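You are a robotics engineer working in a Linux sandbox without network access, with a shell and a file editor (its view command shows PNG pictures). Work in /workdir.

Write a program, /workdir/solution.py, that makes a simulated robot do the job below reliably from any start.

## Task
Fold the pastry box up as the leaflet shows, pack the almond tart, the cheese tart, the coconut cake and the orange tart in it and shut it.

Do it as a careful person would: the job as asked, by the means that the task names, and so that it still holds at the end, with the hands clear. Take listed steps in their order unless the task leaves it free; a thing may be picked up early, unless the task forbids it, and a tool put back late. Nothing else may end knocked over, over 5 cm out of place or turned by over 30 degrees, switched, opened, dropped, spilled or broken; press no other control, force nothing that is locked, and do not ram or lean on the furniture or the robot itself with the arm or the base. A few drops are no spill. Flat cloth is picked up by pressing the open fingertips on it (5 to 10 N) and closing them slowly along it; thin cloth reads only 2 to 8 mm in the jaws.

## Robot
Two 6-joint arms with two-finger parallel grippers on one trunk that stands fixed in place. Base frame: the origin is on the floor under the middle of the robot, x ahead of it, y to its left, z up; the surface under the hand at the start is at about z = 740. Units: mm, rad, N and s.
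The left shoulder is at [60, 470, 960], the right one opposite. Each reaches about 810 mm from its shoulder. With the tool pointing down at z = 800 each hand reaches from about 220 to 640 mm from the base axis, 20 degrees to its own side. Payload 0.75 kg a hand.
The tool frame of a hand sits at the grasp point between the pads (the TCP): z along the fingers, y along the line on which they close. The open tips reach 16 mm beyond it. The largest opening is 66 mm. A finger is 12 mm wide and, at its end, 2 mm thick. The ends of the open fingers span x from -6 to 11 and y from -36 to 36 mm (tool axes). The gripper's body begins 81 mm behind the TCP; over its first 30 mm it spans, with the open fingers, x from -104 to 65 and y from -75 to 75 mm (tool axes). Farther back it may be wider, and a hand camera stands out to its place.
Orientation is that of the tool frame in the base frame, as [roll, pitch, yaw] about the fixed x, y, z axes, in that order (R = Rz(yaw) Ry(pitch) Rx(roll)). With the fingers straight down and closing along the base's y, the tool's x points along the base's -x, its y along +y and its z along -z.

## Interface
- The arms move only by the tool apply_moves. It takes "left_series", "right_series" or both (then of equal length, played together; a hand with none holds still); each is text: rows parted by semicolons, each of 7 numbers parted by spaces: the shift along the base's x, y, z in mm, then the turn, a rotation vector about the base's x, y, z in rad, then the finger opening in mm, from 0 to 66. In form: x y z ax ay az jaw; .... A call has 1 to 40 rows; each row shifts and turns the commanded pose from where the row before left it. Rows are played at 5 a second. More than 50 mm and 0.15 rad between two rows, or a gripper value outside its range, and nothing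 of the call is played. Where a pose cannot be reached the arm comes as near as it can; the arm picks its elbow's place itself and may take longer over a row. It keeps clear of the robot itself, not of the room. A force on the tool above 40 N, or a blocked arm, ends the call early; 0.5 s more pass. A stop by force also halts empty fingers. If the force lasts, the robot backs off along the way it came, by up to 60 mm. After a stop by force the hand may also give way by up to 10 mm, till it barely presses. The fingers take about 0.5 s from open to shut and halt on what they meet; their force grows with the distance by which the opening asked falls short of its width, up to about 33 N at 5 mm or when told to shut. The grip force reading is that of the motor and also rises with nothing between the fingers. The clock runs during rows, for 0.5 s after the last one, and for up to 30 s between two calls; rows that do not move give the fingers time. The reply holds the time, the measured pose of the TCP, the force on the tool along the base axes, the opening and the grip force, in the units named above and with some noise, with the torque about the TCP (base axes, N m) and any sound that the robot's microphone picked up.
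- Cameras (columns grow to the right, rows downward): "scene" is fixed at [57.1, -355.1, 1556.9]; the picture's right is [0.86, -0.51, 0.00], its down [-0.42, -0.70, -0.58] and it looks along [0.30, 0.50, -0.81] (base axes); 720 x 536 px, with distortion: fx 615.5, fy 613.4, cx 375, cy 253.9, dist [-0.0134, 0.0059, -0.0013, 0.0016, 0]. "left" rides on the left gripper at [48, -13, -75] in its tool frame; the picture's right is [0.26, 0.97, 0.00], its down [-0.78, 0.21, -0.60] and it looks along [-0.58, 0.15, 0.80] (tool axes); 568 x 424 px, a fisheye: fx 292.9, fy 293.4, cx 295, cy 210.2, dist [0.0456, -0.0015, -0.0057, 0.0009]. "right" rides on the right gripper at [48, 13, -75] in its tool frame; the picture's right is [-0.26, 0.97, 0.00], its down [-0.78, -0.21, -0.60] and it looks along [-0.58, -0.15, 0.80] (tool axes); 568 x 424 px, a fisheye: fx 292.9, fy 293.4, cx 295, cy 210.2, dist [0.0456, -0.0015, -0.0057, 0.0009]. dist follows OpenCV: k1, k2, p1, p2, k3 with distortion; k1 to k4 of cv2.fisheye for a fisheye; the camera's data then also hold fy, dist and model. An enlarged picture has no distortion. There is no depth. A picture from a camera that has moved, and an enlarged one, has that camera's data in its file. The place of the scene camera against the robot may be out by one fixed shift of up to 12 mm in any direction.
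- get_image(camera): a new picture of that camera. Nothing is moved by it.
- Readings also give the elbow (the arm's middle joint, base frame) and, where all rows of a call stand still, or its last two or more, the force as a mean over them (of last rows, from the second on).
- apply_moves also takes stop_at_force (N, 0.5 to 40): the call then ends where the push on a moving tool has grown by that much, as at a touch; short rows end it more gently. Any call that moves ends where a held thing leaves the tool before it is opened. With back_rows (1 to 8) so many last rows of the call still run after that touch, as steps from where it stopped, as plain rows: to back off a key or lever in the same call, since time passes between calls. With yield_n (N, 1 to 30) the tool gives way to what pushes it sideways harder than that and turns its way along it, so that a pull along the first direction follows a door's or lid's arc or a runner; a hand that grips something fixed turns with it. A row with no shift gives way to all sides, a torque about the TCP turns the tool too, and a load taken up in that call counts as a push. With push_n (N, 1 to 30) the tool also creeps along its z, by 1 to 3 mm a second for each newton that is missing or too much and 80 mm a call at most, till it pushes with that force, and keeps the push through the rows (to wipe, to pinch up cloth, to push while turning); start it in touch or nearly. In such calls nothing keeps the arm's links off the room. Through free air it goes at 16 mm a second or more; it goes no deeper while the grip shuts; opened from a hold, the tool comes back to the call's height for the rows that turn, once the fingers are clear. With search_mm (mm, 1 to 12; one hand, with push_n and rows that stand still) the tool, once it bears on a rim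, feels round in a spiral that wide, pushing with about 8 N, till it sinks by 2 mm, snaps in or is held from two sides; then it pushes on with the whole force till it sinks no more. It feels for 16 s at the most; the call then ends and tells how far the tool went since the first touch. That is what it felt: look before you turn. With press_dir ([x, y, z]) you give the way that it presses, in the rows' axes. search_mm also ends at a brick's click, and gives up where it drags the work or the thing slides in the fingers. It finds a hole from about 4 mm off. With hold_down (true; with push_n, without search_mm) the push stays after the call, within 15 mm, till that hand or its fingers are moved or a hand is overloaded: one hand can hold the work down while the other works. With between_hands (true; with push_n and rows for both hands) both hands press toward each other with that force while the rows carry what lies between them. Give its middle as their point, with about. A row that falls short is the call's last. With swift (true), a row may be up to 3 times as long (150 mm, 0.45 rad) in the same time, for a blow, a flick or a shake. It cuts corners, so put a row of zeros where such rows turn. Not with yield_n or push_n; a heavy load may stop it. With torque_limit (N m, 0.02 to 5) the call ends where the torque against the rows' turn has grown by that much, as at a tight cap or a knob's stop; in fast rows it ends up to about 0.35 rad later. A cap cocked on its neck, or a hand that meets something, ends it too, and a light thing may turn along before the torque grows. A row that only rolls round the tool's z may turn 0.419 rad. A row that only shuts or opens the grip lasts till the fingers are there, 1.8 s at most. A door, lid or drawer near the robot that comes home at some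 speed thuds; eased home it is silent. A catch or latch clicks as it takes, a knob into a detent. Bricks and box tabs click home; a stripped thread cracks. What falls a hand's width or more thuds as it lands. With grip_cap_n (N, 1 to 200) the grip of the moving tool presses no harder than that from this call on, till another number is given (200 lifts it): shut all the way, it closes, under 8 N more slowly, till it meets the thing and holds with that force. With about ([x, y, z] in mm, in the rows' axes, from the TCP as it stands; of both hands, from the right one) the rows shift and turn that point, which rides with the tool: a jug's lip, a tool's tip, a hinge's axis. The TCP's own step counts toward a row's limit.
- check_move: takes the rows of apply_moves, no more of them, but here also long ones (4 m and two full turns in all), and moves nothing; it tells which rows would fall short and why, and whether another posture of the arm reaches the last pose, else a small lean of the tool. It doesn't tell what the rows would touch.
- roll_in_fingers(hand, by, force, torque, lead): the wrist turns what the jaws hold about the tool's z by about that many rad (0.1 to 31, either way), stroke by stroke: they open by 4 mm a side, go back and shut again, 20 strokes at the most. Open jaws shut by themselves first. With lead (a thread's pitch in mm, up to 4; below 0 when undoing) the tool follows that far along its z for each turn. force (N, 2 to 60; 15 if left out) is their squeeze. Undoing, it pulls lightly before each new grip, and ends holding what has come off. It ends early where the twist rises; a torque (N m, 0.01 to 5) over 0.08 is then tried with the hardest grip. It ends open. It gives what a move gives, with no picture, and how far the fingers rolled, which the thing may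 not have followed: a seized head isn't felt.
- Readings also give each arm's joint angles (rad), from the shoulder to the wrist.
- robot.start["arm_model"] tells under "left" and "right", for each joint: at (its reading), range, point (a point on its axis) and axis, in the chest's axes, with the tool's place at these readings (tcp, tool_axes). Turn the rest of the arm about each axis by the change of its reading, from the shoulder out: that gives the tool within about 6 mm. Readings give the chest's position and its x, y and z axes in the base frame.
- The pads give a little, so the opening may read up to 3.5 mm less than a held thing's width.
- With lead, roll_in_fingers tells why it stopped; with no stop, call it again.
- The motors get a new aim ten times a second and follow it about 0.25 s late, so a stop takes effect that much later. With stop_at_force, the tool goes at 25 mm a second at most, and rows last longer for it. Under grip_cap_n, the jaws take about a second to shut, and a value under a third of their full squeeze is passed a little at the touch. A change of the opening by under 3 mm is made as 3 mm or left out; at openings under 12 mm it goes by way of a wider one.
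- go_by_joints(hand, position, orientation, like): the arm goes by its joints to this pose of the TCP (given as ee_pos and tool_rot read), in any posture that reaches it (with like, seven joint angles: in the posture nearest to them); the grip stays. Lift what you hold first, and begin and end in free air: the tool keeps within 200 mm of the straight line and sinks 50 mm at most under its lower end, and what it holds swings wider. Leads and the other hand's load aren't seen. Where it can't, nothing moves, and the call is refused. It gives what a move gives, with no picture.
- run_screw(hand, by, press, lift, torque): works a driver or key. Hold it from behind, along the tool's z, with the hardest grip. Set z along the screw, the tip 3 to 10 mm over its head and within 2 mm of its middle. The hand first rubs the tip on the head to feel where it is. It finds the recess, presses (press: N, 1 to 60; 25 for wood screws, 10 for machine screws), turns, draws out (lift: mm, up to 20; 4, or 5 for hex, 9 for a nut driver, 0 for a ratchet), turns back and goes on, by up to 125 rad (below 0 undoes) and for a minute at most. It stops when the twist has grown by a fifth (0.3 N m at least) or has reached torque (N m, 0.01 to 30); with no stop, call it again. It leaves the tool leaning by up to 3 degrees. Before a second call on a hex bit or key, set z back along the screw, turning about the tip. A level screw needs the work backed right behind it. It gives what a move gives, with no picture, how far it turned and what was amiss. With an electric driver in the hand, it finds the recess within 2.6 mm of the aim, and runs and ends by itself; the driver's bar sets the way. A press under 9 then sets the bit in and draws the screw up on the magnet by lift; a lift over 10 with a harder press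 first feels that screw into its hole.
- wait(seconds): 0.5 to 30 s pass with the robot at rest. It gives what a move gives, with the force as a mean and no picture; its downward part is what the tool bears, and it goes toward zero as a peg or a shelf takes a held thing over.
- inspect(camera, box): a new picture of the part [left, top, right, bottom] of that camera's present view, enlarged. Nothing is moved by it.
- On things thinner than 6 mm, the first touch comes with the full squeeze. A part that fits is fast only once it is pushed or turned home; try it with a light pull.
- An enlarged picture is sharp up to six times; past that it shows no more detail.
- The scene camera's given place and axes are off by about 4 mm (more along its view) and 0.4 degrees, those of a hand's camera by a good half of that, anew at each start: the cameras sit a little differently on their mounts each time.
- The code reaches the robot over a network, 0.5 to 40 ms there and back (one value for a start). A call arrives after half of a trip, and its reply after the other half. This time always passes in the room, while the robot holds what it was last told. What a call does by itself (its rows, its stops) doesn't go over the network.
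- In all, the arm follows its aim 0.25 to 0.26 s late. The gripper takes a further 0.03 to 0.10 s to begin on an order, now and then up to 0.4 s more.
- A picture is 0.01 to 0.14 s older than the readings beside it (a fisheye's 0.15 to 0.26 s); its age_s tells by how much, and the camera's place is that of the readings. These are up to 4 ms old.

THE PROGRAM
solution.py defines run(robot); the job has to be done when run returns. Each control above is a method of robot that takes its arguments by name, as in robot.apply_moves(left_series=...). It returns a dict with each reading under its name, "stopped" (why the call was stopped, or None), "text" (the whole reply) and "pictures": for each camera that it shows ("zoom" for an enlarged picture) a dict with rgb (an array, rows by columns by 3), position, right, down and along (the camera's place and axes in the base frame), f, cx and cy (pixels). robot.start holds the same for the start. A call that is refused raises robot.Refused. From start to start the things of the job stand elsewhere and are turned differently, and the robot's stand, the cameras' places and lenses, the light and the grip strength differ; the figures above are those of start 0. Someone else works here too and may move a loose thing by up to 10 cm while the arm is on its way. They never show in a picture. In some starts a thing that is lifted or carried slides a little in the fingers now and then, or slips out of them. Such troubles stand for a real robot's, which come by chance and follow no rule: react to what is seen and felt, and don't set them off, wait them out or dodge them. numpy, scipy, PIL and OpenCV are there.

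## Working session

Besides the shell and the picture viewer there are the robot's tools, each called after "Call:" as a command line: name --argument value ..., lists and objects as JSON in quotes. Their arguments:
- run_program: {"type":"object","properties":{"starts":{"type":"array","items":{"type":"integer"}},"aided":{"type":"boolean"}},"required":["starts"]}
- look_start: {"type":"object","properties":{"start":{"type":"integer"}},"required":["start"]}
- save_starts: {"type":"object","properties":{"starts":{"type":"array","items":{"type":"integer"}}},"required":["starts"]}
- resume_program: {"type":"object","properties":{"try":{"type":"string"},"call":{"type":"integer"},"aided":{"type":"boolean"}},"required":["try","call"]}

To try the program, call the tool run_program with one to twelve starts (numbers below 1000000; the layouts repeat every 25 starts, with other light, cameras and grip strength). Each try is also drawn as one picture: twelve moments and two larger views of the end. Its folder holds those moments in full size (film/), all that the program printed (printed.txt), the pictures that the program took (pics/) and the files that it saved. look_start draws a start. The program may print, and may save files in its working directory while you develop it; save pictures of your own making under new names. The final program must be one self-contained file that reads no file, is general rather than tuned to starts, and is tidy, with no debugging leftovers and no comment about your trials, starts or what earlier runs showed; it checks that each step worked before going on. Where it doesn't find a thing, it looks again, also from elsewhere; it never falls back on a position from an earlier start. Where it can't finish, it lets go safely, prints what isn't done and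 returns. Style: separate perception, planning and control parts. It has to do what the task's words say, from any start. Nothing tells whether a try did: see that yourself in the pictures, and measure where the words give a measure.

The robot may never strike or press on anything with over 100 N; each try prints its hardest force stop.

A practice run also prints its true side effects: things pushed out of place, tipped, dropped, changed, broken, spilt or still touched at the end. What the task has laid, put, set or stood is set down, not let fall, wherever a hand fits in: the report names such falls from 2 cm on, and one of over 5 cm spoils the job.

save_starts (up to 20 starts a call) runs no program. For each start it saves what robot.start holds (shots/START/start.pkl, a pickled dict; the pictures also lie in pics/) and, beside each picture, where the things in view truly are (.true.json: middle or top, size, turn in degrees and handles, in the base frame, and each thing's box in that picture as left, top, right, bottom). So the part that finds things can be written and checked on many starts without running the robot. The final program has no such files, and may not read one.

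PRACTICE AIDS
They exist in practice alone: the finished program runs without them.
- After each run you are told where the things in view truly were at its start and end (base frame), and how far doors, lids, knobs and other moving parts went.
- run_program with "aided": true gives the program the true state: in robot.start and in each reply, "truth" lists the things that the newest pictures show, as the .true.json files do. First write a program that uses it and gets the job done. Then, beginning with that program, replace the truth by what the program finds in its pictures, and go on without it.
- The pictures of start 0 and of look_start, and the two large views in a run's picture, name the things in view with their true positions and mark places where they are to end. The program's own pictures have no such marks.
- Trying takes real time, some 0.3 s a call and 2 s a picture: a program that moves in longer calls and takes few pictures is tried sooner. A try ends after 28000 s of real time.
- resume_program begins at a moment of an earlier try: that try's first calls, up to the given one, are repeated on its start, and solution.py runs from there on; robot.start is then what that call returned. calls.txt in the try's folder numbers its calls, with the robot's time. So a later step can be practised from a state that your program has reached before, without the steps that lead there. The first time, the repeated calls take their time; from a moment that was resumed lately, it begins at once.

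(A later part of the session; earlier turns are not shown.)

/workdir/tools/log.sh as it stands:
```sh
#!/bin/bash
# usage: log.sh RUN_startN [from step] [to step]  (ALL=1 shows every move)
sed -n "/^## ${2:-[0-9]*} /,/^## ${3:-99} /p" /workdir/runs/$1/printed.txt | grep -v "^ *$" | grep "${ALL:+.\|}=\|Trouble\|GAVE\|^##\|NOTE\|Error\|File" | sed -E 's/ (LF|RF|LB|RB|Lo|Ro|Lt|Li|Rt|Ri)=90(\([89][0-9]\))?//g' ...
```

Call:
run_program --starts '[102,127,152,107,109,115,122,124]' --aided true

```text
start 102: the program ran to its end; ended at 1238 s after 686 calls; force stops 0; side effects: none; picture: runs/090_start102/film.png
truly, at the start (base frame, mm): pastry box middle [382.0, 119.0, 741.0], turned -63.0 degrees; almond tart middle [345.0, -190.0, 755.0], turned 0.0 degrees; pastry box inside top [386.0, 121.0, 743.0], turned -63.0 degrees; cheese tart middle [345.0, -280.0, 755.0], turned 40.0 degrees; coconut cake middle [445.0, -190.0, 755.0], turned 80.0 degrees; orange tart middle [445.0, -280.0, 755.0], turned 120.0 degrees; red staff t-shirt middle [438.0, -487.0, 784.0], its own corners (two of the hem, then the upper outer ends) [[429.0, -393.0, 744.0], [457.0, -497.0, 742.0], [308.0, -406.0, 752.0], [497.0, -417.0, 741.0]], the middle of its top edge [405.0, -598.0, 745.0], 12% lying open; small baking tray middle [395.0, -235.0, 745.0], turned -90.0 degrees; pastry box front wall middle [296.0, 76.0, 741.0], turned to 0.0 degrees (shut 90.0, open 0.0); pastry box right front ear middle [350.0, -31.0, 741.0], turned to -0.0 degrees (shut 90.0, open 0.0); pastry box right outer wall middle [438.0, 8.0, 741.0], turned to 0.0 degrees (shut 90.0, open 0.0); pastry box right wall top middle [453.0, -22.0, 741.0], turned to 0.0 degrees (shut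 90.0, open 0.0); pastry box right inner wall middle [468.0, -52.0, 741.0], turned to 0.0 degrees (shut 90.0, open 0.0); pastry box back wall middle [469.0, 163.0, 741.0], turned to -0.0 degrees (shut 90.0, open 0.0); pastry box right back ear middle [521.0, 55.0, 741.0], turned to 0.0 degrees (shut 90.0, open 0.0); pastry box left front ear middle [243.0, 184.0, 741.0], turned to -0.0 degrees (shut 90.0, open 0.0)
truly, at the end (base frame, mm): pastry box middle [323.0, 75.0, 741.0], turned -2.0 degrees; pastry box inside top [323.0, 79.0, 743.0], turned -2.0 degrees; coconut cake middle [355.0, 100.0, 754.0], turned 74.0 degrees; orange tart middle [292.0, 108.0, 754.0], turned 151.0 degrees; red staff t-shirt middle [438.0, -487.0, 784.0], its own corners (two of the hem, then the upper outer ends) [[429.0, -393.0, 744.0], [457.0, -497.0, 742.0], [308.0, -406.0, 752.0], [497.0, -417.0, 741.0]], the middle of its top edge [405.0, -598.0, 745.0], 12% lying open; small baking tray middle [395.0, -235.0, 745.0], turned -90.0 degrees
truly, parts that move: pastry box front wall turns from 90 (shut) to 0 (open) degrees: 0 at the start, -0.1 to 153.7 on the way, 89.3 at the end; pastry box right front ear turns from 90 (shut) to 0 (open) degrees: -0 at the start, -49.7 to 150.9 on the way, 89.6 at the end; pastry box right outer wall turns from 90 (shut) to 0 (open) degrees: 0 at the start, -3.1 to 90.4 on the way, 89.6 at the end; pastry box right wall top turns from 90 (shut) to 0 (open) degrees: 0 at the start, -0.3 to 99.4 on the way, 93.1 at the end; pastry box right inner wall turns from 90 (shut) to 0 (open) degrees: 0 at the start, 0 to 110 on the way, 86.2 at the end; pastry box back wall turns from 90 (shut) to 0 (open) degrees: -0 at the start, -0.2 to 157.8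 on the way, 91.1 at the end; pastry box right back ear turns from 90 (shut) to 0 (open) degrees: 0 at the start, -64.1 to 143.1 on the way, 89.6 at the end; pastry box left front ear turns from 90 (shut) to 0 (open) degrees: -0 at the start, -50 to 148.6 on the way, 89.6 at the end

start 127: the program ran to its end; ended at 1216 s after 671 calls; force stops 0; side effects: none; picture: runs/090_start127/film.png
truly, at the start (base frame, mm): pastry box middle [382.0, 119.0, 741.0], turned -63.0 degrees; almond tart middle [345.0, -190.0, 755.0], turned 0.0 degrees; pastry box inside top [386.0, 121.0, 743.0], turned -63.0 degrees; cheese tart middle [345.0, -280.0, 755.0], turned 40.0 degrees; coconut cake middle [445.0, -190.0, 755.0], turned 80.0 degrees; orange tart middle [445.0, -280.0, 755.0], turned 120.0 degrees; pastry box front wall middle [296.0, 76.0, 741.0], turned to 0.0 degrees (shut 90.0, open 0.0); pastry box right front ear middle [350.0, -31.0, 741.0], turned to -0.0 degrees (shut 90.0, open 0.0); pastry box right outer wall middle [438.0, 8.0, 741.0], turned to 0.0 degrees (shut 90.0, open 0.0); small baking tray middle [395.0, -235.0, 745.0], turned -90.0 degrees; pastry box right wall top middle [453.0, -22.0, 741.0], turned to 0.0 degrees (shut 90.0, open 0.0); pastry box left front ear middle [243.0, 184.0, 741.0], turned to -0.0 degrees (shut 90.0, open 0.0); pastry box back wall middle [469.0, 163.0, 741.0], turned to -0.0 degrees (shut 90.0, open 0.0); pastry box left outer wall middle [327.0, 230.0, 741.0], turned to 0.0 degrees (shut 90.0, open 0.0); pastry box right inner wall middle [468.0, -52.0, 741.0], turned to 0.0 degrees (shut 90.0, open 0.0); pastry box right back ear middle [521.0, 55.0, 741.0], turned to 0.0 degrees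 (shut 90.0, open 0.0)
truly, at the end (base frame, mm): pastry box middle [313.0, 62.0, 741.0], turned 0.0 degrees; pastry box inside top [313.0, 66.0, 743.0], turned 0.0 degrees; coconut cake middle [345.0, 87.0, 754.0], turned 77.0 degrees; orange tart middle [282.0, 87.0, 754.0], turned 148.0 degrees; red staff t-shirt middle [438.0, -487.0, 784.0], its own corners (two of the hem, then the upper outer ends) [[429.0, -393.0, 744.0], [457.0, -497.0, 742.0], [308.0, -406.0, 752.0], [497.0, -417.0, 741.0]], the middle of its top edge [405.0, -598.0, 745.0], 12% lying open; small baking tray middle [395.0, -235.0, 745.0], turned -90.0 degrees
truly, parts that move: pastry box front wall turns from 90 (shut) to 0 (open) degrees: 0 at the start, 0 to 149.5 on the way, 89.2 at the end; pastry box right front ear turns from 90 (shut) to 0 (open) degrees: -0 at the start, -33 to 146.3 on the way, 89.6 at the end; pastry box right outer wall turns from 90 (shut) to 0 (open) degrees: 0 at the start, -0.3 to 90.4 on the way, 89.6 at the end; pastry box right wall top turns from 90 (shut) to 0 (open) degrees: 0 at the start, -0.3 to 99.3 on the way, 93.1 at the end; pastry box left front ear turns from 90 (shut) to 0 (open) degrees: -0 at the start, -34 to 146.4 on the way, 89.6 at the end; pastry box back wall turns from 90 (shut) to 0 (open) degrees: -0 at the start, -0 to 150.5 on the way, 91.1 at the end; pastry box left outer wall turns from 90 (shut) to 0 (open) degrees: 0 at the start, 0 to 90.4 on the way, 89.6 at the end; pastry box right inner wall turns from 90 (shut) to 0 (open) degrees: 0 at the start, 0 to 109.5 on the way, 86.2 at the end

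start 152: the program ran to its end; ended at 830 s after 415 calls; force stops 3, the hardest at 62 N; side effects: none; picture: runs/090_start152/film.png
truly, at the start (base frame, mm): pastry box middle [382.0, 119.0, 741.0], turned -63.0 degrees; almond tart middle [345.0, -190.0, 755.0], turned 0.0 degrees; pastry box inside top [386.0, 121.0, 743.0], turned -63.0 degrees; cheese tart middle [345.0, -280.0, 755.0], turned 40.0 degrees; coconut cake middle [445.0, -190.0, 755.0], turned 80.0 degrees; orange tart middle [445.0, -280.0, 755.0], turned 120.0 degrees; small baking tray middle [395.0, -235.0, 745.0], turned -90.0 degrees; pastry box front wall middle [296.0, 76.0, 741.0], turned to 0.0 degrees (shut 90.0, open 0.0); pastry box right front ear middle [350.0, -31.0, 741.0], turned to -0.0 degrees (shut 90.0, open 0.0); pastry box right outer wall middle [438.0, 8.0, 741.0], turned to 0.0 degrees (shut 90.0, open 0.0); pastry box right wall top middle [453.0, -22.0, 741.0], turned to 0.0 degrees (shut 90.0, open 0.0); pastry box right inner wall middle [468.0, -52.0, 741.0], turned to 0.0 degrees (shut 90.0, open 0.0); pastry box back wall middle [469.0, 163.0, 741.0], turned to -0.0 degrees (shut 90.0, open 0.0); pastry box left front ear middle [243.0, 184.0, 741.0], turned to -0.0 degrees (shut 90.0, open 0.0); pastry box right back ear middle [521.0, 55.0, 741.0], turned to 0.0 degrees (shut 90.0, open 0.0); pastry box left outer wall middle [327.0, 230.0, 741.0], turned to 0.0 degrees (shut 90.0, open 0.0)
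truly, at the end (base frame, mm): pastry box middle [379.0, 219.0, 741.0], turned -95.0 degrees; almond tart middle [345.0, -190.0, 755.0], turned 0.0 degrees; pastry box inside top [383.0, 219.0, 743.0], turned -95.0 degrees; cheese tart middle [345.0, -280.0, 755.0], turned 40.0 degrees; coconut cake middle [445.0, -190.0, 755.0], turned 80.0 degrees; orange tart middle [445.0, -280.0, 755.0], turned 120.0 degrees; pastry box left inner wall middle [387.0, 322.0, 808.0], turned to 66.1 degrees (shut 90.0, open 0.0); pastry box left wall top middle [390.0, 349.0, 793.0], turned to 39.9 degrees (shut 90.0, open 0.0); pastry box left lid wing middle [453.0, 318.0, 869.0], turned to 10.5 degrees (shut 90.0, open 0.0); pastry box left front ear middle [348.0, 313.0, 773.0], turned to 88.3 degrees (shut 90.0, open 0.0); pastry box tuck flap middle [449.0, 213.0, 959.0], turned to -0.0 degrees (shut 90.0, open 0.0); pastry box left outer wall middle [388.0, 331.0, 766.0], turned to 51.8 degrees (shut 90.0, open 0.0); pastry box front wall middle [311.0, 225.0, 772.0], turned to 86.5 degrees (shut 90.0, open 0.0); pastry box lid middle [448.0, 213.0, 867.0], turned to 1.2 degrees (shut 90.0, open 0.0); pastry box left back ear middle [424.0, 305.0, 772.0], turned to 91.2 degrees (shut 90.0, open 0.0); pastry box back wall middle [446.0, 213.0, 772.0], turned to 88.0 degrees (shut 90.0, open 0.0)
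truly, parts that move: pastry box front wall turns from 90 (shut) to 0 (open) degrees: 0 at the start, 0 to 150.8 on the way, 86.5 at the end; pastry box right front ear turns from 90 (shut) to 0 (open) degrees: -0 at the start, -38.8 to 0.9 on the way, -15 at the end; pastry box right outer wall turns from 90 (shut) to 0 (open) degrees: 0 at the start, -1.5 to 0.9 on the way, 0.6 at the end; pastry box right wall top turns from 90 (shut) to 0 (open) degrees: 0 at the start, -0.4 to 0.5 on the way, 0.2 at the end; pastry box right inner wall turns from 90 (shut) to 0 (open) degrees: 0 at the start, 0 to 0.8 on the way, 0.2 at the end; pastry box back wall turns from 90 (shut) to 0 (open) degrees: -0 at the start, -0 to 156.9 on the way, 88 at the end; pastry box left front ear turns from 90 (shut) to 0 (open) degrees: -0 at the start, -39.5 to 148 on the way, 88.3 at the end; pastry box right back ear turns from 90 (shut) to 0 (open) degrees: 0 at the start, -61.4 to 0.3 on the way, -27.9 at the end

start 107: the program ran to its end; ended at 1184 s after 671 calls; force stops 0; side effects: none; picture: runs/090_start107/film.png
truly, at the start (base frame, mm): pastry box middle [371.0, 314.0, 741.0], turned -122.0 degrees; almond tart middle [505.0, -91.0, 755.0], turned -150.0 degrees; pastry box inside top [374.0, 312.0, 743.0], turned -122.0 degrees; cheese tart middle [460.0, -13.0, 755.0], turned -110.0 degrees; coconut cake middle [418.0, -141.0, 755.0], turned -70.0 degrees; orange tart middle [373.0, -63.0, 755.0], turned -30.0 degrees; pastry box back wall middle [454.0, 263.0, 741.0], turned to -0.0 degrees (shut 90.0, open 0.0); pastry box left back ear middle [515.0, 366.0, 741.0], turned to 0.0 degrees (shut 90.0, open 0.0); pastry box left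 outer wall middle [436.0, 420.0, 741.0], turned to 0.0 degrees (shut 90.0, open 0.0); pastry box right back ear middle [390.0, 162.0, 741.0], turned to 0.0 degrees (shut 90.0, open 0.0); pastry box lid middle [535.0, 214.0, 741.0], turned to 0.0 degrees (shut 90.0, open 0.0); pastry box right outer wall middle [306.0, 209.0, 741.0], turned to 0.0 degrees (shut 90.0, open 0.0); pastry box front wall middle [288.0, 365.0, 741.0], turned to 0.0 degrees (shut 90.0, open 0.0); pastry box left wall top middle [453.0, 449.0, 741.0], turned to 0.0 degrees (shut 90.0, open 0.0); pastry box left lid wing middle [591.0, 302.0, 741.0], turned to 0.0 degrees (shut 90.0, open 0.0); pastry box right wall top middle [288.0, 180.0, 741.0], turned to 0.0 degrees (shut 90.0, open 0.0)
truly, at the end (base frame, mm): pastry box middle [306.0, 99.0, 741.0], turned 1.0 degrees; pastry box inside top [306.0, 103.0, 743.0], turned 1.0 degrees; cheese tart middle [334.0, 136.0, 754.0], turned -112.0 degrees; coconut cake middle [270.0, 74.0, 754.0], turned -16.0 degrees; orange tart middle [335.0, 76.0, 754.0], turned 3.0 degrees; red staff t-shirt middle [388.0, -337.0, 784.0], its own corners (two of the hem, then the upper outer ends) [[379.0, -243.0, 744.0], [407.0, -347.0, 742.0], [258.0, -256.0, 752.0], [447.0, -267.0, 741.0]], the middle of its top edge [355.0, -448.0, 745.0], 12% lying open
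truly, parts that move: pastry box back wall turns from 90 (shut) to 0 (open) degrees: -0 at the start, -0 to 153.4 on the way, 91.2 at the end; pastry box left back ear turns from 90 (shut) to 0 (open) degrees: 0 at the start, -50 to 148.7 on the way, 89.6 at the end; pastry box left outer wall turns from 90 (shut) to 0 (open) degrees: 0 at the start, 0 to 90.4 on the way, 89.6 at the end; pastry box right back ear turns from 90 (shut) to 0 (open) degrees: 0 at the start, -49.4 to 146.4 on the way, 89.6 at the end; pastry box lid turns from 90 (shut) to 0 (open) degrees: 0 at the start, -33.5 to 90.8 on the way, 90.8 at the end; pastry box right outer wall turns from 90 (shut) to 0 (open) degrees: 0 at the start, -1.1 to 90.4 on the way, 89.6 at the end; pastry box front wall turns from 90 (shut) to 0 (open) degrees: 0 at the start, -0.1 to 150.8 on the way, 89.1 at the end; pastry box left wall top turns from 90 (shut) to 0 (open) degrees: 0 at the start, 0 to 98.9 on the way, 93.1 at the end

start 109: the program ran to its end; ended at 1187 s after 684 calls; force stops 0; side effects: none; picture: runs/090_start109/film.png
truly, at the start (base frame, mm): pastry box middle [392.0, 125.0, 741.0], turned -62.0 degrees; almond tart middle [490.0, -197.0, 755.0], turned -9.0 degrees; pastry box inside top [396.0, 127.0, 743.0], turned -62.0 degrees; cheese tart middle [476.0, -286.0, 755.0], turned 31.0 degrees; coconut cake middle [589.0, -213.0, 755.0], turned 71.0 degrees; orange tart middle [574.0, -302.0, 755.0], turned 111.0 degrees; pastry box front wall middle [307.0, 80.0, 741.0], turned to 0.0 degrees (shut 90.0, open 0.0); small baking tray middle [532.0, -250.0, 745.0], turned -99.0 degrees; pastry box right front ear middle [363.0, -25.0, 741.0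], turned to -0.0 degrees (shut 90.0, open 0.0); pastry box right outer wall middle [450.0, 16.0, 741.0], turned to 0.0 degrees (shut 90.0, open 0.0); red staff t-shirt middle [488.0, -487.0, 784.0], its own corners (two of the hem, then the upper outer ends) [[479.0, -393.0, 744.0], [507.0, -497.0, 742.0], [358.0, -406.0, 752.0], [547.0, -417.0, 741.0]], the middle of its top edge [455.0, -598.0, 745.0], 12% lying open; pastry box right wall top middle [466.0, -14.0, 741.0], turned to 0.0 degrees (shut 90.0, open 0.0); pastry box left front ear middle [252.0, 187.0, 741.0], turned to -0.0 degrees (shut 90.0, open 0.0); pastry box back wall middle [478.0, 171.0, 741.0], turned to -0.0 degrees (shut 90.0, open 0.0); pastry box right inner wall middle [481.0, -44.0, 741.0], turned to 0.0 degrees (shut 90.0, open 0.0); pastry box left outer wall middle [335.0, 235.0, 741.0], turned to 0.0 degrees (shut 90.0, open 0.0)
truly, at the end (base frame, mm): pastry box middle [332.0, 56.0, 741.0], turned 0.0 degrees; almond tart middle [363.0, 33.0, 754.0], turned 43.0 degrees; pastry box inside top [332.0, 60.0, 743.0], turned 0.0 degrees; cheese tart middle [297.0, 29.0, 754.0], turned 104.0 degrees; red staff t-shirt middle [488.0, -487.0, 784.0], its own corners (two of the hem, then the upper outer ends) [[479.0, -393.0, 744.0], [507.0, -497.0, 742.0], [358.0, -406.0, 752.0], [547.0, -417.0, 741.0]], the middle of its top edge [455.0, -598.0, 745.0], 12% lying open; small baking tray middle [532.0, -250.0, 745.0], turned -99.0 degrees
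truly, parts that move: pastry box front wall turns from 90 (shut) to 0 (open) degrees: 0 at the start, 0 to 151.7 on the way, 89.1 at the end; pastry box right front ear turns from 90 (shut) to 0 (open) degrees: -0 at the start, -42.3 to 145.1 on the way, 89.6 at the end; pastry box right outer wall turns from 90 (shut) to 0 (open) degrees: 0 at the start, -0.3 to 90.4 on the way, 89.6 at the end; pastry box right wall top turns from 90 (shut) to 0 (open) degrees: 0 at the start, -0.2 to 99.3 on the way, 93.4 at the end; pastry box left front ear turns from 90 (shut) to 0 (open) degrees: -0 at the start, -42.9 to 146.6 on the way, 89.6 at the end; pastry box back wall turns from 90 (shut) to 0 (open) degrees: -0 at the start, -0 to 152.6 on the way, 91.2 at the end; pastry box right inner wall turns from 90 (shut) to 0 (open) degrees: 0 at the start, 0 to 109.7 on the way, 85.9 at the end; pastry box left outer wall turns from 90 (shut) to 0 (open) degrees: 0 at the start, 0 to 90.4 on the way, 89.6 at the end

start 115: the program ran to its end; ended at 667 s after 366 calls; force stops 4, the hardest at 61 N; side effects: none; picture: runs/090_start115/film.png
truly, at the start (base frame, mm): pastry box middle [331.0, 312.0, 741.0], turned -93.0 degrees; almond tart middle [394.0, -14.0, 755.0], turned -82.0 degrees; pastry box inside top [335.0, 311.0, 743.0], turned -93.0 degrees; cheese tart middle [305.0, -26.0, 755.0], turned -42.0 degrees; coconut cake middle [408.0, -113.0, 755.0], turned -2.0 degrees; orange tart middle [319.0, -125.0, 755.0], turned 38.0 degrees; small baking tray middle [356.0, -70.0, 745.0], turned -172.0 degrees; pastry box back wall middle [428.0, 307.0, 741.0], turned to -0.0 degrees (shut 90.0, open 0.0); pastry box right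 inner wall middle [323.0, 121.0, 741.0], turned to 0.0 degrees (shut 90.0, open 0.0); pastry box right back ear middle [422.0, 188.0, 741.0], turned to 0.0 degrees (shut 90.0, open 0.0); pastry box lid middle [524.0, 303.0, 741.0], turned to 0.0 degrees (shut 90.0, open 0.0); pastry box right wall top middle [324.0, 154.0, 741.0], turned to 0.0 degrees (shut 90.0, open 0.0); pastry box right lid wing middle [521.0, 198.0, 741.0], turned to 0.0 degrees (shut 90.0, open 0.0); pastry box left back ear middle [432.0, 427.0, 741.0], turned to 0.0 degrees (shut 90.0, open 0.0); pastry box right outer wall middle [326.0, 188.0, 741.0], turned to 0.0 degrees (shut 90.0, open 0.0); pastry box left lid wing middle [530.0, 408.0, 741.0], turned to 0.0 degrees (shut 90.0, open 0.0)
truly, at the end (base frame, mm): pastry box middle [388.0, 233.0, 741.0], turned -100.0 degrees; almond tart middle [403.0, -51.0, 755.0], turned -88.0 degrees; pastry box inside top [392.0, 233.0, 743.0], turned -100.0 degrees; cheese tart middle [313.0, -55.0, 755.0], turned -48.0 degrees; coconut cake middle [407.0, -151.0, 755.0], turned -8.0 degrees; orange tart middle [316.0, -155.0, 755.0], turned 32.0 degrees; pastry box left inner wall middle [406.0, 339.0, 800.0], turned to 63.9 degrees (shut 90.0, open 0.0); pastry box left front ear middle [367.0, 329.0, 772.0], turned to 88.8 degrees (shut 90.0, open 0.0); pastry box left wall top middle [411.0, 368.0, 788.0], turned to 53.6 degrees (shut 90.0, open 0.0); pastry box front wall middle [321.0, 245.0, 772.0], turned to 88.5 degrees (shut 90.0, open 0.0); pastry box left lid wing middle [486.0, 322.0, 868.0], turned to -1.3 degrees (shut 90.0, open 0.0); pastry box left outer wall middle [408.0, 347.0, 763.0], turned to 44.2 degrees (shut 90.0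, open 0.0); pastry box tuck flap middle [477.0, 217.0, 958.0], turned to -0.0 degrees (shut 90.0, open 0.0); pastry box left back ear middle [443.0, 316.0, 774.0], turned to 86.9 degrees (shut 90.0, open 0.0); pastry box lid middle [467.0, 219.0, 867.0], turned to 0.2 degrees (shut 90.0, open 0.0); pastry box right front ear middle [293.0, 129.0, 771.0], turned to -14.7 degrees (shut 90.0, open 0.0)
truly, parts that move: pastry box back wall turns from 90 (shut) to 0 (open) degrees: -0 at the start, -0 to 150.2 on the way, 83.5 at the end; pastry box right inner wall turns from 90 (shut) to 0 (open) degrees: 0 at the start, 0 to 0.8 on the way, 0.8 at the end; pastry box right back ear turns from 90 (shut) to 0 (open) degrees: 0 at the start, -36.9 to 0.3 on the way, -14.2 at the end; pastry box lid turns from 90 (shut) to 0 (open) degrees: 0 at the start, -0.1 to 0.5 on the way, 0.2 at the end; pastry box right wall top turns from 90 (shut) to 0 (open) degrees: 0 at the start, -0.2 to 1 on the way, 1 at the end; pastry box right lid wing turns from 90 (shut) to 0 (open) degrees: 0 at the start, 0 to 0.2 on the way, 0.2 at the end; pastry box left back ear turns from 90 (shut) to 0 (open) degrees: 0 at the start, -37.7 to 148.3 on the way, 86.9 at the end; pastry box right outer wall turns from 90 (shut) to 0 (open) degrees: 0 at the start, -0.6 to 2.9 on the way, 0.9 at the end

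start 122: the program ran to its end; ended at 1147 s after 647 calls; force stops 0; side effects: none; picture: runs/090_start122/film.png
truly, at the start (base frame, mm): pastry box middle [344.0, 112.0, 741.0], turned -112.0 degrees; almond tart middle [363.0, -275.0, 755.0], turned 92.0 degrees; pastry box inside top [347.0, 111.0, 743.0], turned -112.0 degrees; cheese tart middle [453.0, -271.0, 755.0], turned 132.0 degrees; coconut cake middle [359.0, -175.0, 755.0], turned 172.0 degrees; orange tart middle [449.0, -171.0, 755.0], turned -148.0 degrees; small baking tray middle [406.0, -223.0, 745.0], turned 2.0 degrees; red staff t-shirt middle [388.0, -487.0, 784.0], its own corners (two of the hem, then the upper outer ends) [[379.0, -393.0, 744.0], [407.0, -497.0, 742.0], [258.0, -406.0, 752.0], [447.0, -417.0, 741.0]], the middle of its top edge [355.0, -598.0, 745.0], 12% lying open; pastry box right outer wall middle [297.0, -3.0, 741.0], turned to 0.0 degrees (shut 90.0, open 0.0); pastry box right front ear middle [210.0, 37.0, 741.0], turned to -0.0 degrees (shut 90.0, open 0.0); pastry box right wall top middle [285.0, -34.0, 741.0], turned to 0.0 degrees (shut 90.0, open 0.0); pastry box front wall middle [254.0, 148.0, 741.0], turned to 0.0 degrees (shut 90.0, open 0.0); pastry box right inner wall middle [272.0, -65.0, 741.0], turned to 0.0 degrees (shut 90.0, open 0.0); pastry box right lid wing middle [485.0, -57.0, 741.0], turned to 0.0 degrees (shut 90.0, open 0.0); pastry box right back ear middle [388.0, -34.0, 741.0], turned to 0.0 degrees (shut 90.0, open 0.0); pastry box back wall middle [434.0, 76.0, 741.0], turned to -0.0 degrees (shut 90.0, open 0.0)
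truly, at the end (base frame, mm): pastry box middle [325.0, 69.0, 741.0], turned -2.0 degrees; pastry box inside top [325.0, 73.0, 743.0], turned -2.0 degrees; cheese tart middle [292.0, 102.0, 754.0], turned 165.0 degrees; orange tart middle [359.0, 103.0, 754.0], turned -150.0 degrees; red staff t-shirt middle [388.0, -487.0, 784.0], its own corners (two of the hem, then the upper outer ends) [[379.0, -393.0, 744.0], [407.0, -497.0, 742.0], [258.0, -406.0, 752.0], [447.0, -417.0, 741.0]], the middle of its top edge [355.0, -598.0, 745.0], 12% lying open; small baking tray middle [406.0, -223.0, 745.0], turned 2.0 degrees
truly, parts that move: pastry box right outer wall turns from 90 (shut) to 0 (open) degrees: 0 at the start, -0.2 to 90.4 on the way, 89.6 at the end; pastry box right front ear turns from 90 (shut) to 0 (open) degrees: -0 at the start, -33.8 to 145.8 on the way, 89.6 at the end; pastry box right wall top turns from 90 (shut) to 0 (open) degrees: 0 at the start, -0.2 to 99.1 on the way, 93 at the end; pastry box front wall turns from 90 (shut) to 0 (open) degrees: 0 at the start, 0 to 149.6 on the way, 89.2 at the end; pastry box right inner wall turns from 90 (shut) to 0 (open) degrees: 0 at the start, 0 to 109.9 on the way, 86.4 at the end; pastry box right lid wing turns from 90 (shut) to 0 (open) degrees: 0 at the start, 0 to 158 on the way, 93.8 at the end; pastry box right back ear turns from 90 (shut) to 0 (open) degrees: 0 at the start, -39.5 to 150.3 on the way, 89.6 at the end; pastry box back wall turns from 90 (shut) to 0 (open) degrees: -0 at the start, -0 to 150.9 on the way, 91.2 at the end

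start 124: the program ran to its end; ended at 1298 s after 745 calls; force stops 0; side effects: none; picture: runs/090_start124/film.png
truly, at the start (base frame, mm): pastry box middle [327.0, 240.0, 741.0], turned -59.0 degrees; almond tart middle [459.0, -187.0, 755.0], turned 178.0 degrees; pastry box inside top [330.0, 243.0, 743.0], turned -59.0 degrees; cheese tart middle [463.0, -97.0, 755.0], turned -142.0 degrees; coconut cake middle [359.0, -183.0, 755.0], turned -102.0 degrees; orange tart middle [363.0, -93.0, 755.0], turned -62.0 degrees; pastry box right outer wall middle [390.0, 134.0, 741.0], turned to 0.0 degrees (shut 90.0, open 0.0); pastry box back wall middle [410.0, 290.0, 741.0], turned to -0.0 degrees (shut 90.0, open 0.0); pastry box right back ear middle [470.0, 186.0, 741.0], turned to 0.0 degrees (shut 90.0, open 0.0); pastry box right wall top middle [408.0, 105.0, 741.0], turned to 0.0 degrees (shut 90.0, open 0.0); pastry box front wall middle [244.0, 191.0, 741.0], turned to 0.0 degrees (shut 90.0, open 0.0); pastry box right front ear middle [306.0, 89.0, 741.0], turned to -0.0 degrees (shut 90.0, open 0.0); pastry box right inner wall middle [425.0, 76.0, 741.0], turned to 0.0 degrees (shut 90.0, open 0.0); pastry box left outer wall middle [264.0, 347.0, 741.0], turned to 0.0 degrees (shut 90.0, open 0.0); small baking tray middle [411.0, -140.0, 745.0], turned 88.0 degrees; pastry box left back ear middle [348.0, 392.0, 741.0], turned to 0.0 degrees (shut 90.0, open 0.0)
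truly, at the end (base frame, mm): pastry box middle [336.0, 74.0, 741.0], turned -2.0 degrees; almond tart middle [302.0, 110.0, 754.0], turned -160.0 degrees; pastry box inside top [336.0, 78.0, 743.0], turned -2.0 degrees; cheese tart middle [368.0, 108.0, 754.0], turned -150.0 degrees; orange tart middle [363.0, 48.0, 754.0], turned -31.0 degrees; red staff t-shirt middle [388.0, -387.0, 784.0], its own corners (two of the hem, then the upper outer ends) [[379.0, -293.0, 744.0], [407.0, -397.0, 742.0], [258.0, -306.0, 752.0], [447.0, -317.0, 741.0]], the middle of its top edge [355.0, -498.0, 745.0], 12% lying open; small baking tray middle [411.0, -140.0, 745.0], turned 88.0 degrees
truly, parts that move: pastry box right outer wall turns from 90 (shut) to 0 (open) degrees: 0 at the start, -0.2 to 90.4 on the way, 89.6 at the end; pastry box back wall turns from 90 (shut) to 0 (open) degrees: -0 at the start, -0.4 to 151.6 on the way, 91.2 at the end; pastry box right back ear turns from 90 (shut) to 0 (open) degrees: 0 at the start, -42.5 to 142.8 on the way, 89.6 at the end; pastry box right wall top turns from 90 (shut) to 0 (open) degrees: 0 at the start, -0.6 to 99.2 on the way, 93.1 at the end; pastry box front wall turns from 90 (shut) to 0 (open) degrees: 0 at the start, 0 to 151.9 on the way, 89.1 at the end; pastry box right front ear turns from 90 (shut) to 0 (open) degrees: -0 at the start, -43.2 to 147 on the way, 89.6 at the end; pastry box right inner wall turns from 90 (shut) to 0 (open) degrees: 0 at the start, 0 to 107 on the way, 86.2 at the end; pastry box left outer wall turns from 90 (shut) to 0 (open) degrees: 0 at the start, 0 to 90.4 on the way, 89.6 at the end
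```

```bash
cd /workdir; python3 tools/walls.py 090; for r in 152 115; do echo $r; ALL=1 W=125 tools/log.sh 090_start$r 8 9 | head -42; done
```

```text
090/102  dx 5 B [156.8] 97.4 seen 97 | F [152.7] 91.8 seen 94 | B7 87.7 82/0 92/0 90/0 87/0 86/0 88/0 
090/107  dx -0 B [153.4] 92.1 seen 92 | F [150.8] 90.0 seen 89 | B7 84.7 92/0 
090/109  dx -11 B [152.6] 91.4 seen 91 | F [150.5] 89.8 seen 92 | B7 85.7 82/0 92/0 89/0 87/0 
090/115  dx 8 B [150.2] 89.4 seen 89 | F [150.7] 89.9 seen 92 | B7 82.7 82/0 90/0 88/0 86/0 84/0 TROUBLE8
090/122  dx -2 B [150.9] 89.9 seen 90 | F [149.6] 89.0 seen 91 | B7 84.7 83/0 90/0 
090/124  dx -8 B [151.6] 90.5 seen 90 | F [150.9] 90.7 seen 90 | B7 84.2 91/0 90/0 87/0 
090/127  dx 2 B [150.5] 89.6 seen 89 | F [149.5] 89.2 seen 92 | B7 85.1 82/0 90/0 87/0 
090/152  dx 3 B [156.9] 96.3 seen 95 | F [150.8] 90.0 seen 92 | B7 88.0 82/-1 92/-1 82/-1 84/-1 84/0 90/0 TROUBLE8
152
## 8 folding the left side
  268 r [-68 -73 47] e[-1 -1 1] F12 j2.5 B=82.2 lid=-1.4 RF=-12.0 Ro=0.0
  269 r [-71 -76 46] e[3 25 55] F26 j2.5 box=(363,259,742,-7,0) F=87.1
  272 r [-58 -73 66] e[1 -1 1] F20 j2.5 box=(371,258,755,-9,7) F=90.3
  273 l [-36 182 28] e[1 4 -1] F12 j65.8 Lo=1.6
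  274 r [-69 -76 46] e[5 25 55] F24 j2.5 box=(368,257,743,-9,1) F=86.8 RF=-9.2 Lo=6.4 Lt=3.5 Li=3.0
  275 l [-37 171 58] e[-0 2 -2] F11 j65.8 Lo=16.1 Lt=8.1 Li=7.2
  276 l [-36 172 58] e[1 2 -2] F4 j3.2 box=(366,257,742,-8,1) Lo=29.2 Lt=10.1 Li=9.3
  277 l [-36 171 59] e[1 1 -1] F3 j2.0 Li=11.1
  278 l [-36 166 62] e[4 15 1] F14 j2.0 Lo=33.2 Lt=11.3
  279 l [-37 149 71] e[4 16 3] F13 j2.2 Lo=35.1 Lt=37.5
  280 l [-41 131 67] e[0 14 1] F15 j2.5 box=(365,256,744,-7,2) F=89.6 RF=-11.7 Lo=32.5 Lt=76.2 Li=4.1
  281 l [-36 145 58] e[0 -14 -1] F11 j2.8 box=(367,254,744,-9,2) RF=-9.4 Lo=19.2 Lt=69.1 Li=14.5
  282 l [-34 142 48] e[2 -16 -1] F9 j3.0 Lo=10.8 Li=34.8
  283 l [-37 136 66] e[0 -1 -1] F13 j2.0 Lo=30.0 Lt=57.0 Li=23.5
  284 l [-37 116 84] e[0 0 -2] F11 j2.0 F=88.1 Lo=53.4 Lt=43.7 Li=16.4
  285 l [-44 167 108] e[-0 0 -2] F9 j30.0 box=(366,255,742,-8,0) Lo=22.6 Lt=37.2 Li=14.3
  288 l [84 162 178] e[0 2 -1] F13 j0.0 B=92.0 RB=-29.1 Lw=0.1
  291 l [-17 152 59] e[8 26 -0] F21 j46.8 box=(368,252,744,-10,2) F=90.7 Lo=40.5 Lt=47.5
  292 l [-25 75 54] e[-0 -3 0] F12 j55.0 box=(365,253,742,-8,0) F=87.7.3 RF=-10.9 LB=94.0.4 Lt=58.0 Li=20.9 Lw=8.6
  call 293 NOTE stopped in row 8 (left hand): the held thing left the tool; the commanded pose is now the  []
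  295 l [-22 72 42] e[3 -2 1] F9 j47.2 B=82.5 RF=-9.5 Lt=71.7 Li=44.0
  call 296 NOTE stopped in row 10 (left hand): the held thing left the tool; the commanded pose is now the []
  298 l [-23 80 20] e[2 -2 3] F10 j27.5 LB=91.7 Lt=74.0 Li=83.9
  299 l [-28 91 20] e[-3 1 -1] F15 j8.5 F=88.9 B=83.7 RF=-11.2 LB=89.9 Lt=68.6 Li=111.4
  300 l [-26 89 20] e[-1 -1 2] F8 j9.0 
  301 l [-25 89 19] e[0 -1 3] F11 j10.2 
  302 l [-24 89 16] e[1 -1 3] F12 j10.5 Li=109.8
  303 l [-24 88 11] e[1 -2 3] F12 j10.8 
  304 l [-24 89 11] e[1 -1 3] F2 j40.5 Lo=88.8 Lt=64.4 Li=98.7
  305 l [-26 78 91] e[-1 -12 2] F8 j40.2 LF=88.2 Lo=51.7 Lt=41.4 Li=63.6
  312 LOOK 0.76 [366.9 254.9  -7. ] [364. 252.  -7.] F=91(88) B=86(84) lid=-5(-0) LF=75(88) RF=-16(-11) LB=87(89) RB=-33(-28)
Trouble in folding the left side: the crease of the left outer stands at 51 degrees.
  313 r [-68 -64 67] e[0 8 21] F17 j32.5 F=87.5 lid=0.0 RF=-15.3 RB=-27.9
  314 r [-66 -82 85] e[3 6 18] F23 j32.5 
  315 r [-68 -97 106] e[1 5 18] F23 j32.5 
  316 r [-67 -112 127] e[2 5 18] F20 j32.5 
  325 LOOK 0.77 [367.3 255.8  -6.8] [365. 253.  -7.] F=90(88) B=86(83) lid=-4(0) LF=76(88) RF=-16 LB=87(89) RB=-33(-28) Lo=51
  329 r [-69 -72 45] e[-2 0 -1] F7 j2.5 box=(363,254,742,-7,0) F=89.0 RF=-9.8
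  330 r [-71 -75 44] e[3 25 51] F23 j2.5 box=(359,255,742,-4,0) F=85.7
  333 l [83 161 178] e[-1 1 -1] F11 j0.0 B=90.5 Lw=7.0
  336 l [-25 95 69] e[-0 1 -2] F12 j66.0 Lo=67.0
115
## 8 folding the left side
  237 r [-70 -70 46] e[-3 2 -0] F17 j2.5 box=(353,269,742,-7,0) F=89.2 B=81.5 RF=-11.1
  238 r [-73 -74 46] e[0 26 55] F36 j2.5 box=(349,270,742,-4,0) F=85.8
  241 r [-60 -74 63] e[-1 -2 -2] F22 j2.5 box=(356,266,753,-7,8) F=89.8 RF=-12.3
  242 l [-37 182 28] e[0 4 -0] F14 j65.9 Lo=2.2
  243 r [-70 -77 44] e[3 24 54] F23 j2.5 box=(354,265,743,-7,1) F=85.9 RF=-9.0 Lo=6.1 Lt=3.6 Li=3.2 che=(306,-31,755,0)
  244 l [-37 172 60] e[0 3 -0] F12 j65.9 Lo=15.5 Lt=10.1 Li=9.1
  245 l [-38 172 60] e[-1 3 0] F5 j4.3 Lo=31.6
  246 l [-37 172 60] e[-0 3 1] F7 j2.2 
  247 l [-36 169 64] e[4 18 3] F17 j2.2 Lo=33.8 Lt=12.4
  248 l [-37 150 72] e[4 15 3] F14 j2.9 Lt=42.6
  249 l [-42 128 67] e[-1 10 1] F14 j2.9 box=(350,262,742,-5,0) F=88.3 RF=-11.2 Lo=32.5 Lt=77.9 Li=3.8 Ro=1.7 alm=(396,-22,75
  250 l [-35 146 57] e[0 -13 -1] F10 j3.2 box=(353,260,742,-7,0) RF=-8.2 Lo=18.5 Lt=69.7 Li=13.7 alm=(395,-25,755,0) che=(306
  251 l [-34 143 48] e[1 -14 -1] F10 j3.2 Lo=11.1 Li=30.9 Ro=0.3
  252 l [-37 136 67] e[0 -0 -1] F12 j2.2 Lo=31.2 Lt=59.7 Li=19.7
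  253 l [-38 117 84] e[-1 1 -2] F12 j2.2 Lo=54.9 Lt=44.1 Li=13.8
  254 l [-44 166 108] e[-0 -1 -2] F8 j30.2 Lo=23.6 Lt=38.1 Li=11.9
  257 l [84 160 179] e[-0 -0 0] F13 j0.0 B=90.1 RB=-14.1
  260 l [-25 129 60] e[0 3 0] F13 j48.2 Lo=56.8 Lt=55.2 Li=15.0
  261 l [-24 79 54] e[1 2 1] F11 j54.0.0.4 Lt=59.1 Li=16.5
  262 l [-24 74 42] e[1 0 1] F6 j46.1 Lt=87.9 Li=24.2
  263 l [-24 83 19] e[1 1 2] F9 j26.3 Lt=99.3 Li=59.1
  264 l [-27 86 21] e[-2 -4 -0] F13 j21.6 RF=-9.5 Lo=89.0 Lt=91.5 Li=71.6
  265 l [-28 87 24] e[-3 -3 -1] F13 j18.0 box=(352,261,746,-6,3) F=90.8 B=87.7 Lt=81.4 Li=86.3
  266 l [-29 88 27] e[-4 -2 -2] F14 j15.8 box=(351,261,748,-6,4) Lt=76.5 Li=93.7 Ro=2.0
  267 l [-25 87 20] e[0 -3 2] F11 j16.6 box=(352,259,741,-6,0) F=87.7 RF=-8.2
  268 l [-25 87 16] e[-0 -3 1] F11 j17.3 
  269 l [-25 87 14] e[-0 -3 2] F7 j18.0 
  270 l [-25 87 10] e[0 -3 3] F16 j18.0 
  271 l [-25 85 8] e[-0 -5 1] F2 j40.0 Lt=78.3 Li=81.0
  272 l [-29 90 18] e[-4 0 -3] F17 j8.6 box=(351,260,749,-6,4) F=91.4 Lt=68.9 Li=111.1
  273 l [-29 90 17] e[-4 0 -1] F7 j9.0 
  274 l [-27 90 16] e[-2 0 1] F6 j9.7 box=(352,259,747,-7,4)
  275 l [-26 90 12] e[-1 -0 0] F6 j9.4 
  276 l [-27 90 9] e[-2 0 2] F11 j9.0 box=(351,258,742,-6,0) RF=-11.4
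  277 l [-26 88 10] e[-1 -2 3] F2 j40.3 F=89.5 B=86.5 RF=-10.1 Lt=71.4 Li=91.5
  278 l [-26 85 89] e[-1 -5 0] F9 j40.3 LB=87.8 Lo=51.4 Lt=52.8 Li=64.0
  284 LOOK 0.70 [357.5 244.5  -6.9] [351. 258.  -6.] F=91(89) B=80(86) lid=4(0) LF=13(89) RF=-16(-9) LB=105(88) RB=-18(-14) L
Trouble in folding the left side: the crease of the left outer stands at 39 degrees.
  285 r [-65 -57 45] e[1 3 8] F25 j32.0 RF=-14.7
  286 r [-68 -75 60] e[-1 -0 2] F25 j32.0 
  287 r [-69 -89 82] e[-2 1 2] F12 j32.0 
```

```bash
cd /workdir; python3 tools/sides.py 074,079,090 12 | cut -c1-230
```

```text
074/10 L mi33 z19,j25,98/61 z23,j11,69/107 z23,j8,71/109 z20,j9,79/101 CLICK
074/10 R mi34 z19,j28,99/57 z21,j8,69/111 CLICK
074/11 L mi29 z17,j27,98/60 z19,j21,91/73 z23,j18,80/88^2 z26,j12,69/106^4 z19,j8,73/107 z18,j8,76/105 CLICK
074/11 R mi34 z20,j25,99/59 z20,j18,81/87 z22,j9,70/110 z22,j9,70/110 z20,j9,74/106 CLICK
074/12 L mi41 z19,j26,99/60 z21,j8,71/109 CLICK
074/12 R mi41 z18,j27,99/59 z20,j9,71/110 z20,j9,71/110 CLICK
074/14 L mi31 z18,j28,99/59 z21,j8,71/109 z20,j9,71/109 CLICK
074/14 R mi34 z18,j27,99/58 z21,j8,74/107 z20,j8,74/107 z20,j8,74/107 z19,j9,79/101 CLICK
074/16 L mi33 z19,j27,99/59 z21,j13,70/104 z23,j9,72/108 CLICK
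074/16 R mi33 z19,j27,99/58 z22,j9,71/110 CLICK
074/18 L mi38 z21,j27,99/58 z28,j20,87/78^3 z31,j16,79/90^4 z34,j15,75/97^5 z25,j15,75/97 z23,j16,75/97 z20,j16,75/97 z15,j16,75/97 z15,j40,76/82 z23,j9,70/110^2 z22,j9,72/108^2 z20,j9,77/103
074/18 R mi34 z19,j26,99/59 z22,j14,73/100 z23,j9,71/109 CLICK
074/19 L mi32 z18,j26,99/60 z21,j8,70/110 z21,j8,72/108 CLICK
074/19 R mi36 z17,j26,99/60 z20,j8,70/110 CLICK
074/21 L mi36 z18,j26,99/60 z22,j8,71/109 z21,j9,73/107 CLICK
074/21 R mi37 z18,j25,99/60 z22,j8,70/110 z21,j8,70/110 z21,j8,70/110 z21,j8,72/108 CLICK
079/27 L mi31 z17,j26,98/61 z22,j16,76/95 z23,j8,71/110 z20,j8,72/108 CLICK
079/27 R mi33 z18,j26,99/60 z21,j9,70/110 z21,j8,70/110 CLICK
079/28 L mi32 z18,j26,99/60 z21,j9,70/110 z20,j9,70/110 z20,j9,71/109 CLICK
079/28 R mi34 z18,j27,99/57 z21,j8,71/110 CLICK
079/32 L mi34 z20,j26,99/60 z25,j9,70/110^2 z23,j9,72/108 CLICK
079/32 R mi34 z19,j28,99/57 z22,j8,73/107 CLICK
079/34 L mi33 z19,j26,99/60 z23,j14,70/103^3 z24,j8,70/110^3 CLICK
079/34 R mi31 z19,j26,99/59 z22,j8,70/110 CLICK
079/40 L mi34 z18,j26,99/59 z21,j21,89/76 z25,j16,77/93^2 z28,j9,74/106^3 z19,j9,78/102 CLICK
079/40 R mi30 z19,j25,99/59 z19,j16,77/92 z21,j9,74/107 CLICK
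079/45 L mi38 z19,j26,99/60 z23,j9,70/110 z22,j9,70/110 z22,j9,73/107 CLICK
079/45 R mi37 z18,j27,99/59 z20,j9,73/107 z20,j9,73/107 z20,j9,73/107 CLICK
079/48 L mi32 z19,j26,99/60 z21,j8,72/109 CLICK
079/48 R mi31 z19,j26,99/59 z21,j15,74/97 z22,j8,70/111 z21,j8,70/111 CLICK
079/49 L mi33 z19,j26,99/60 z21,j21,91/73 z25,j17,80/88^2 z28,j14,72/101^3 z20,j13,72/103 z17,j14,72/103 z13,j15,72/103 z10,j14,72/103 z8,j40,72/103 z18,j8,69/111^2 z19,j9,69/111^2 z16,j9,74/106^2
079/49 R mi35 z19,j27,99/57 z20,j18,81/87 z21,j8,70/110 CLICK
090/102 L mi34 z20,j26,99/59 z23,j20,88/77 z27,j16,78/92^3 z29,j8,70/110^5 z22,j9,70/110^2 z20,j10,70/110 CLICK
090/102 R mi32 z18,j28,99/57 z19,j21,88/76 z21,j8,70/110 CLICK
090/107 L mi32 z20,j26,99/60 z24,j8,71/109 z22,j8,71/109 z22,j8,73/107 CLICK
090/107 R mi37 z18,j28,99/57 z21,j8,70/110 z21,j8,70/110 z21,j8,70/110 z20,j8,72/108 CLICK
090/109 L mi31 z20,j26,99/60 z26,j16,78/91^3 z29,j8,71/109^4 z24,j9,75/105^3 CLICK
090/109 R mi36 z19,j26,99/59 z23,j8,70/110 z21,j9,78/102 CLICK
090/115 L mi31 z19,j26,99/59 z21,j22,92/72 z24,j18,81/86^3 z27,j16,76/94^4 z20,j17,76/94 z16,j17,76/94 z14,j18,76/94 z10,j18,76/94 z8,j40,78/81 z18,j9,69/111^4 z17,j9,69/111^4 z16,j10,69/111^4 z12,j9,69/111^4 z9,j9,69/111 z10,j40,
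090/122 L mi32 z19,j26,99/60 z25,j8,72/108 z22,j9,79/102 CLICK
090/122 R mi35 z19,j27,99/58 z22,j8,70/110 z21,j8,74/106 z21,j8,74/106 CLICK
090/124 L mi34 z19,j27,99/59 z21,j19,83/83 z24,j8,71/109^3 CLICK
090/124 R mi33 z19,j26,99/60 z20,j19,82/85 z22,j8,73/107 CLICK
090/127 L mi32 z19,j27,99/59 z24,j8,70/110^3 z22,j9,77/103 CLICK
090/127 R mi34 z20,j25,99/59 z22,j8,71/110 CLICK
090/152 L mi35 z20,j28,74/84 z20,j8,69/111 z20,j9,69/111 z19,j10,69/111 z16,j10,69/110 z11,j11,69/110 z11,j40,64/99 z91,j40,41/64 TROUBLE
```

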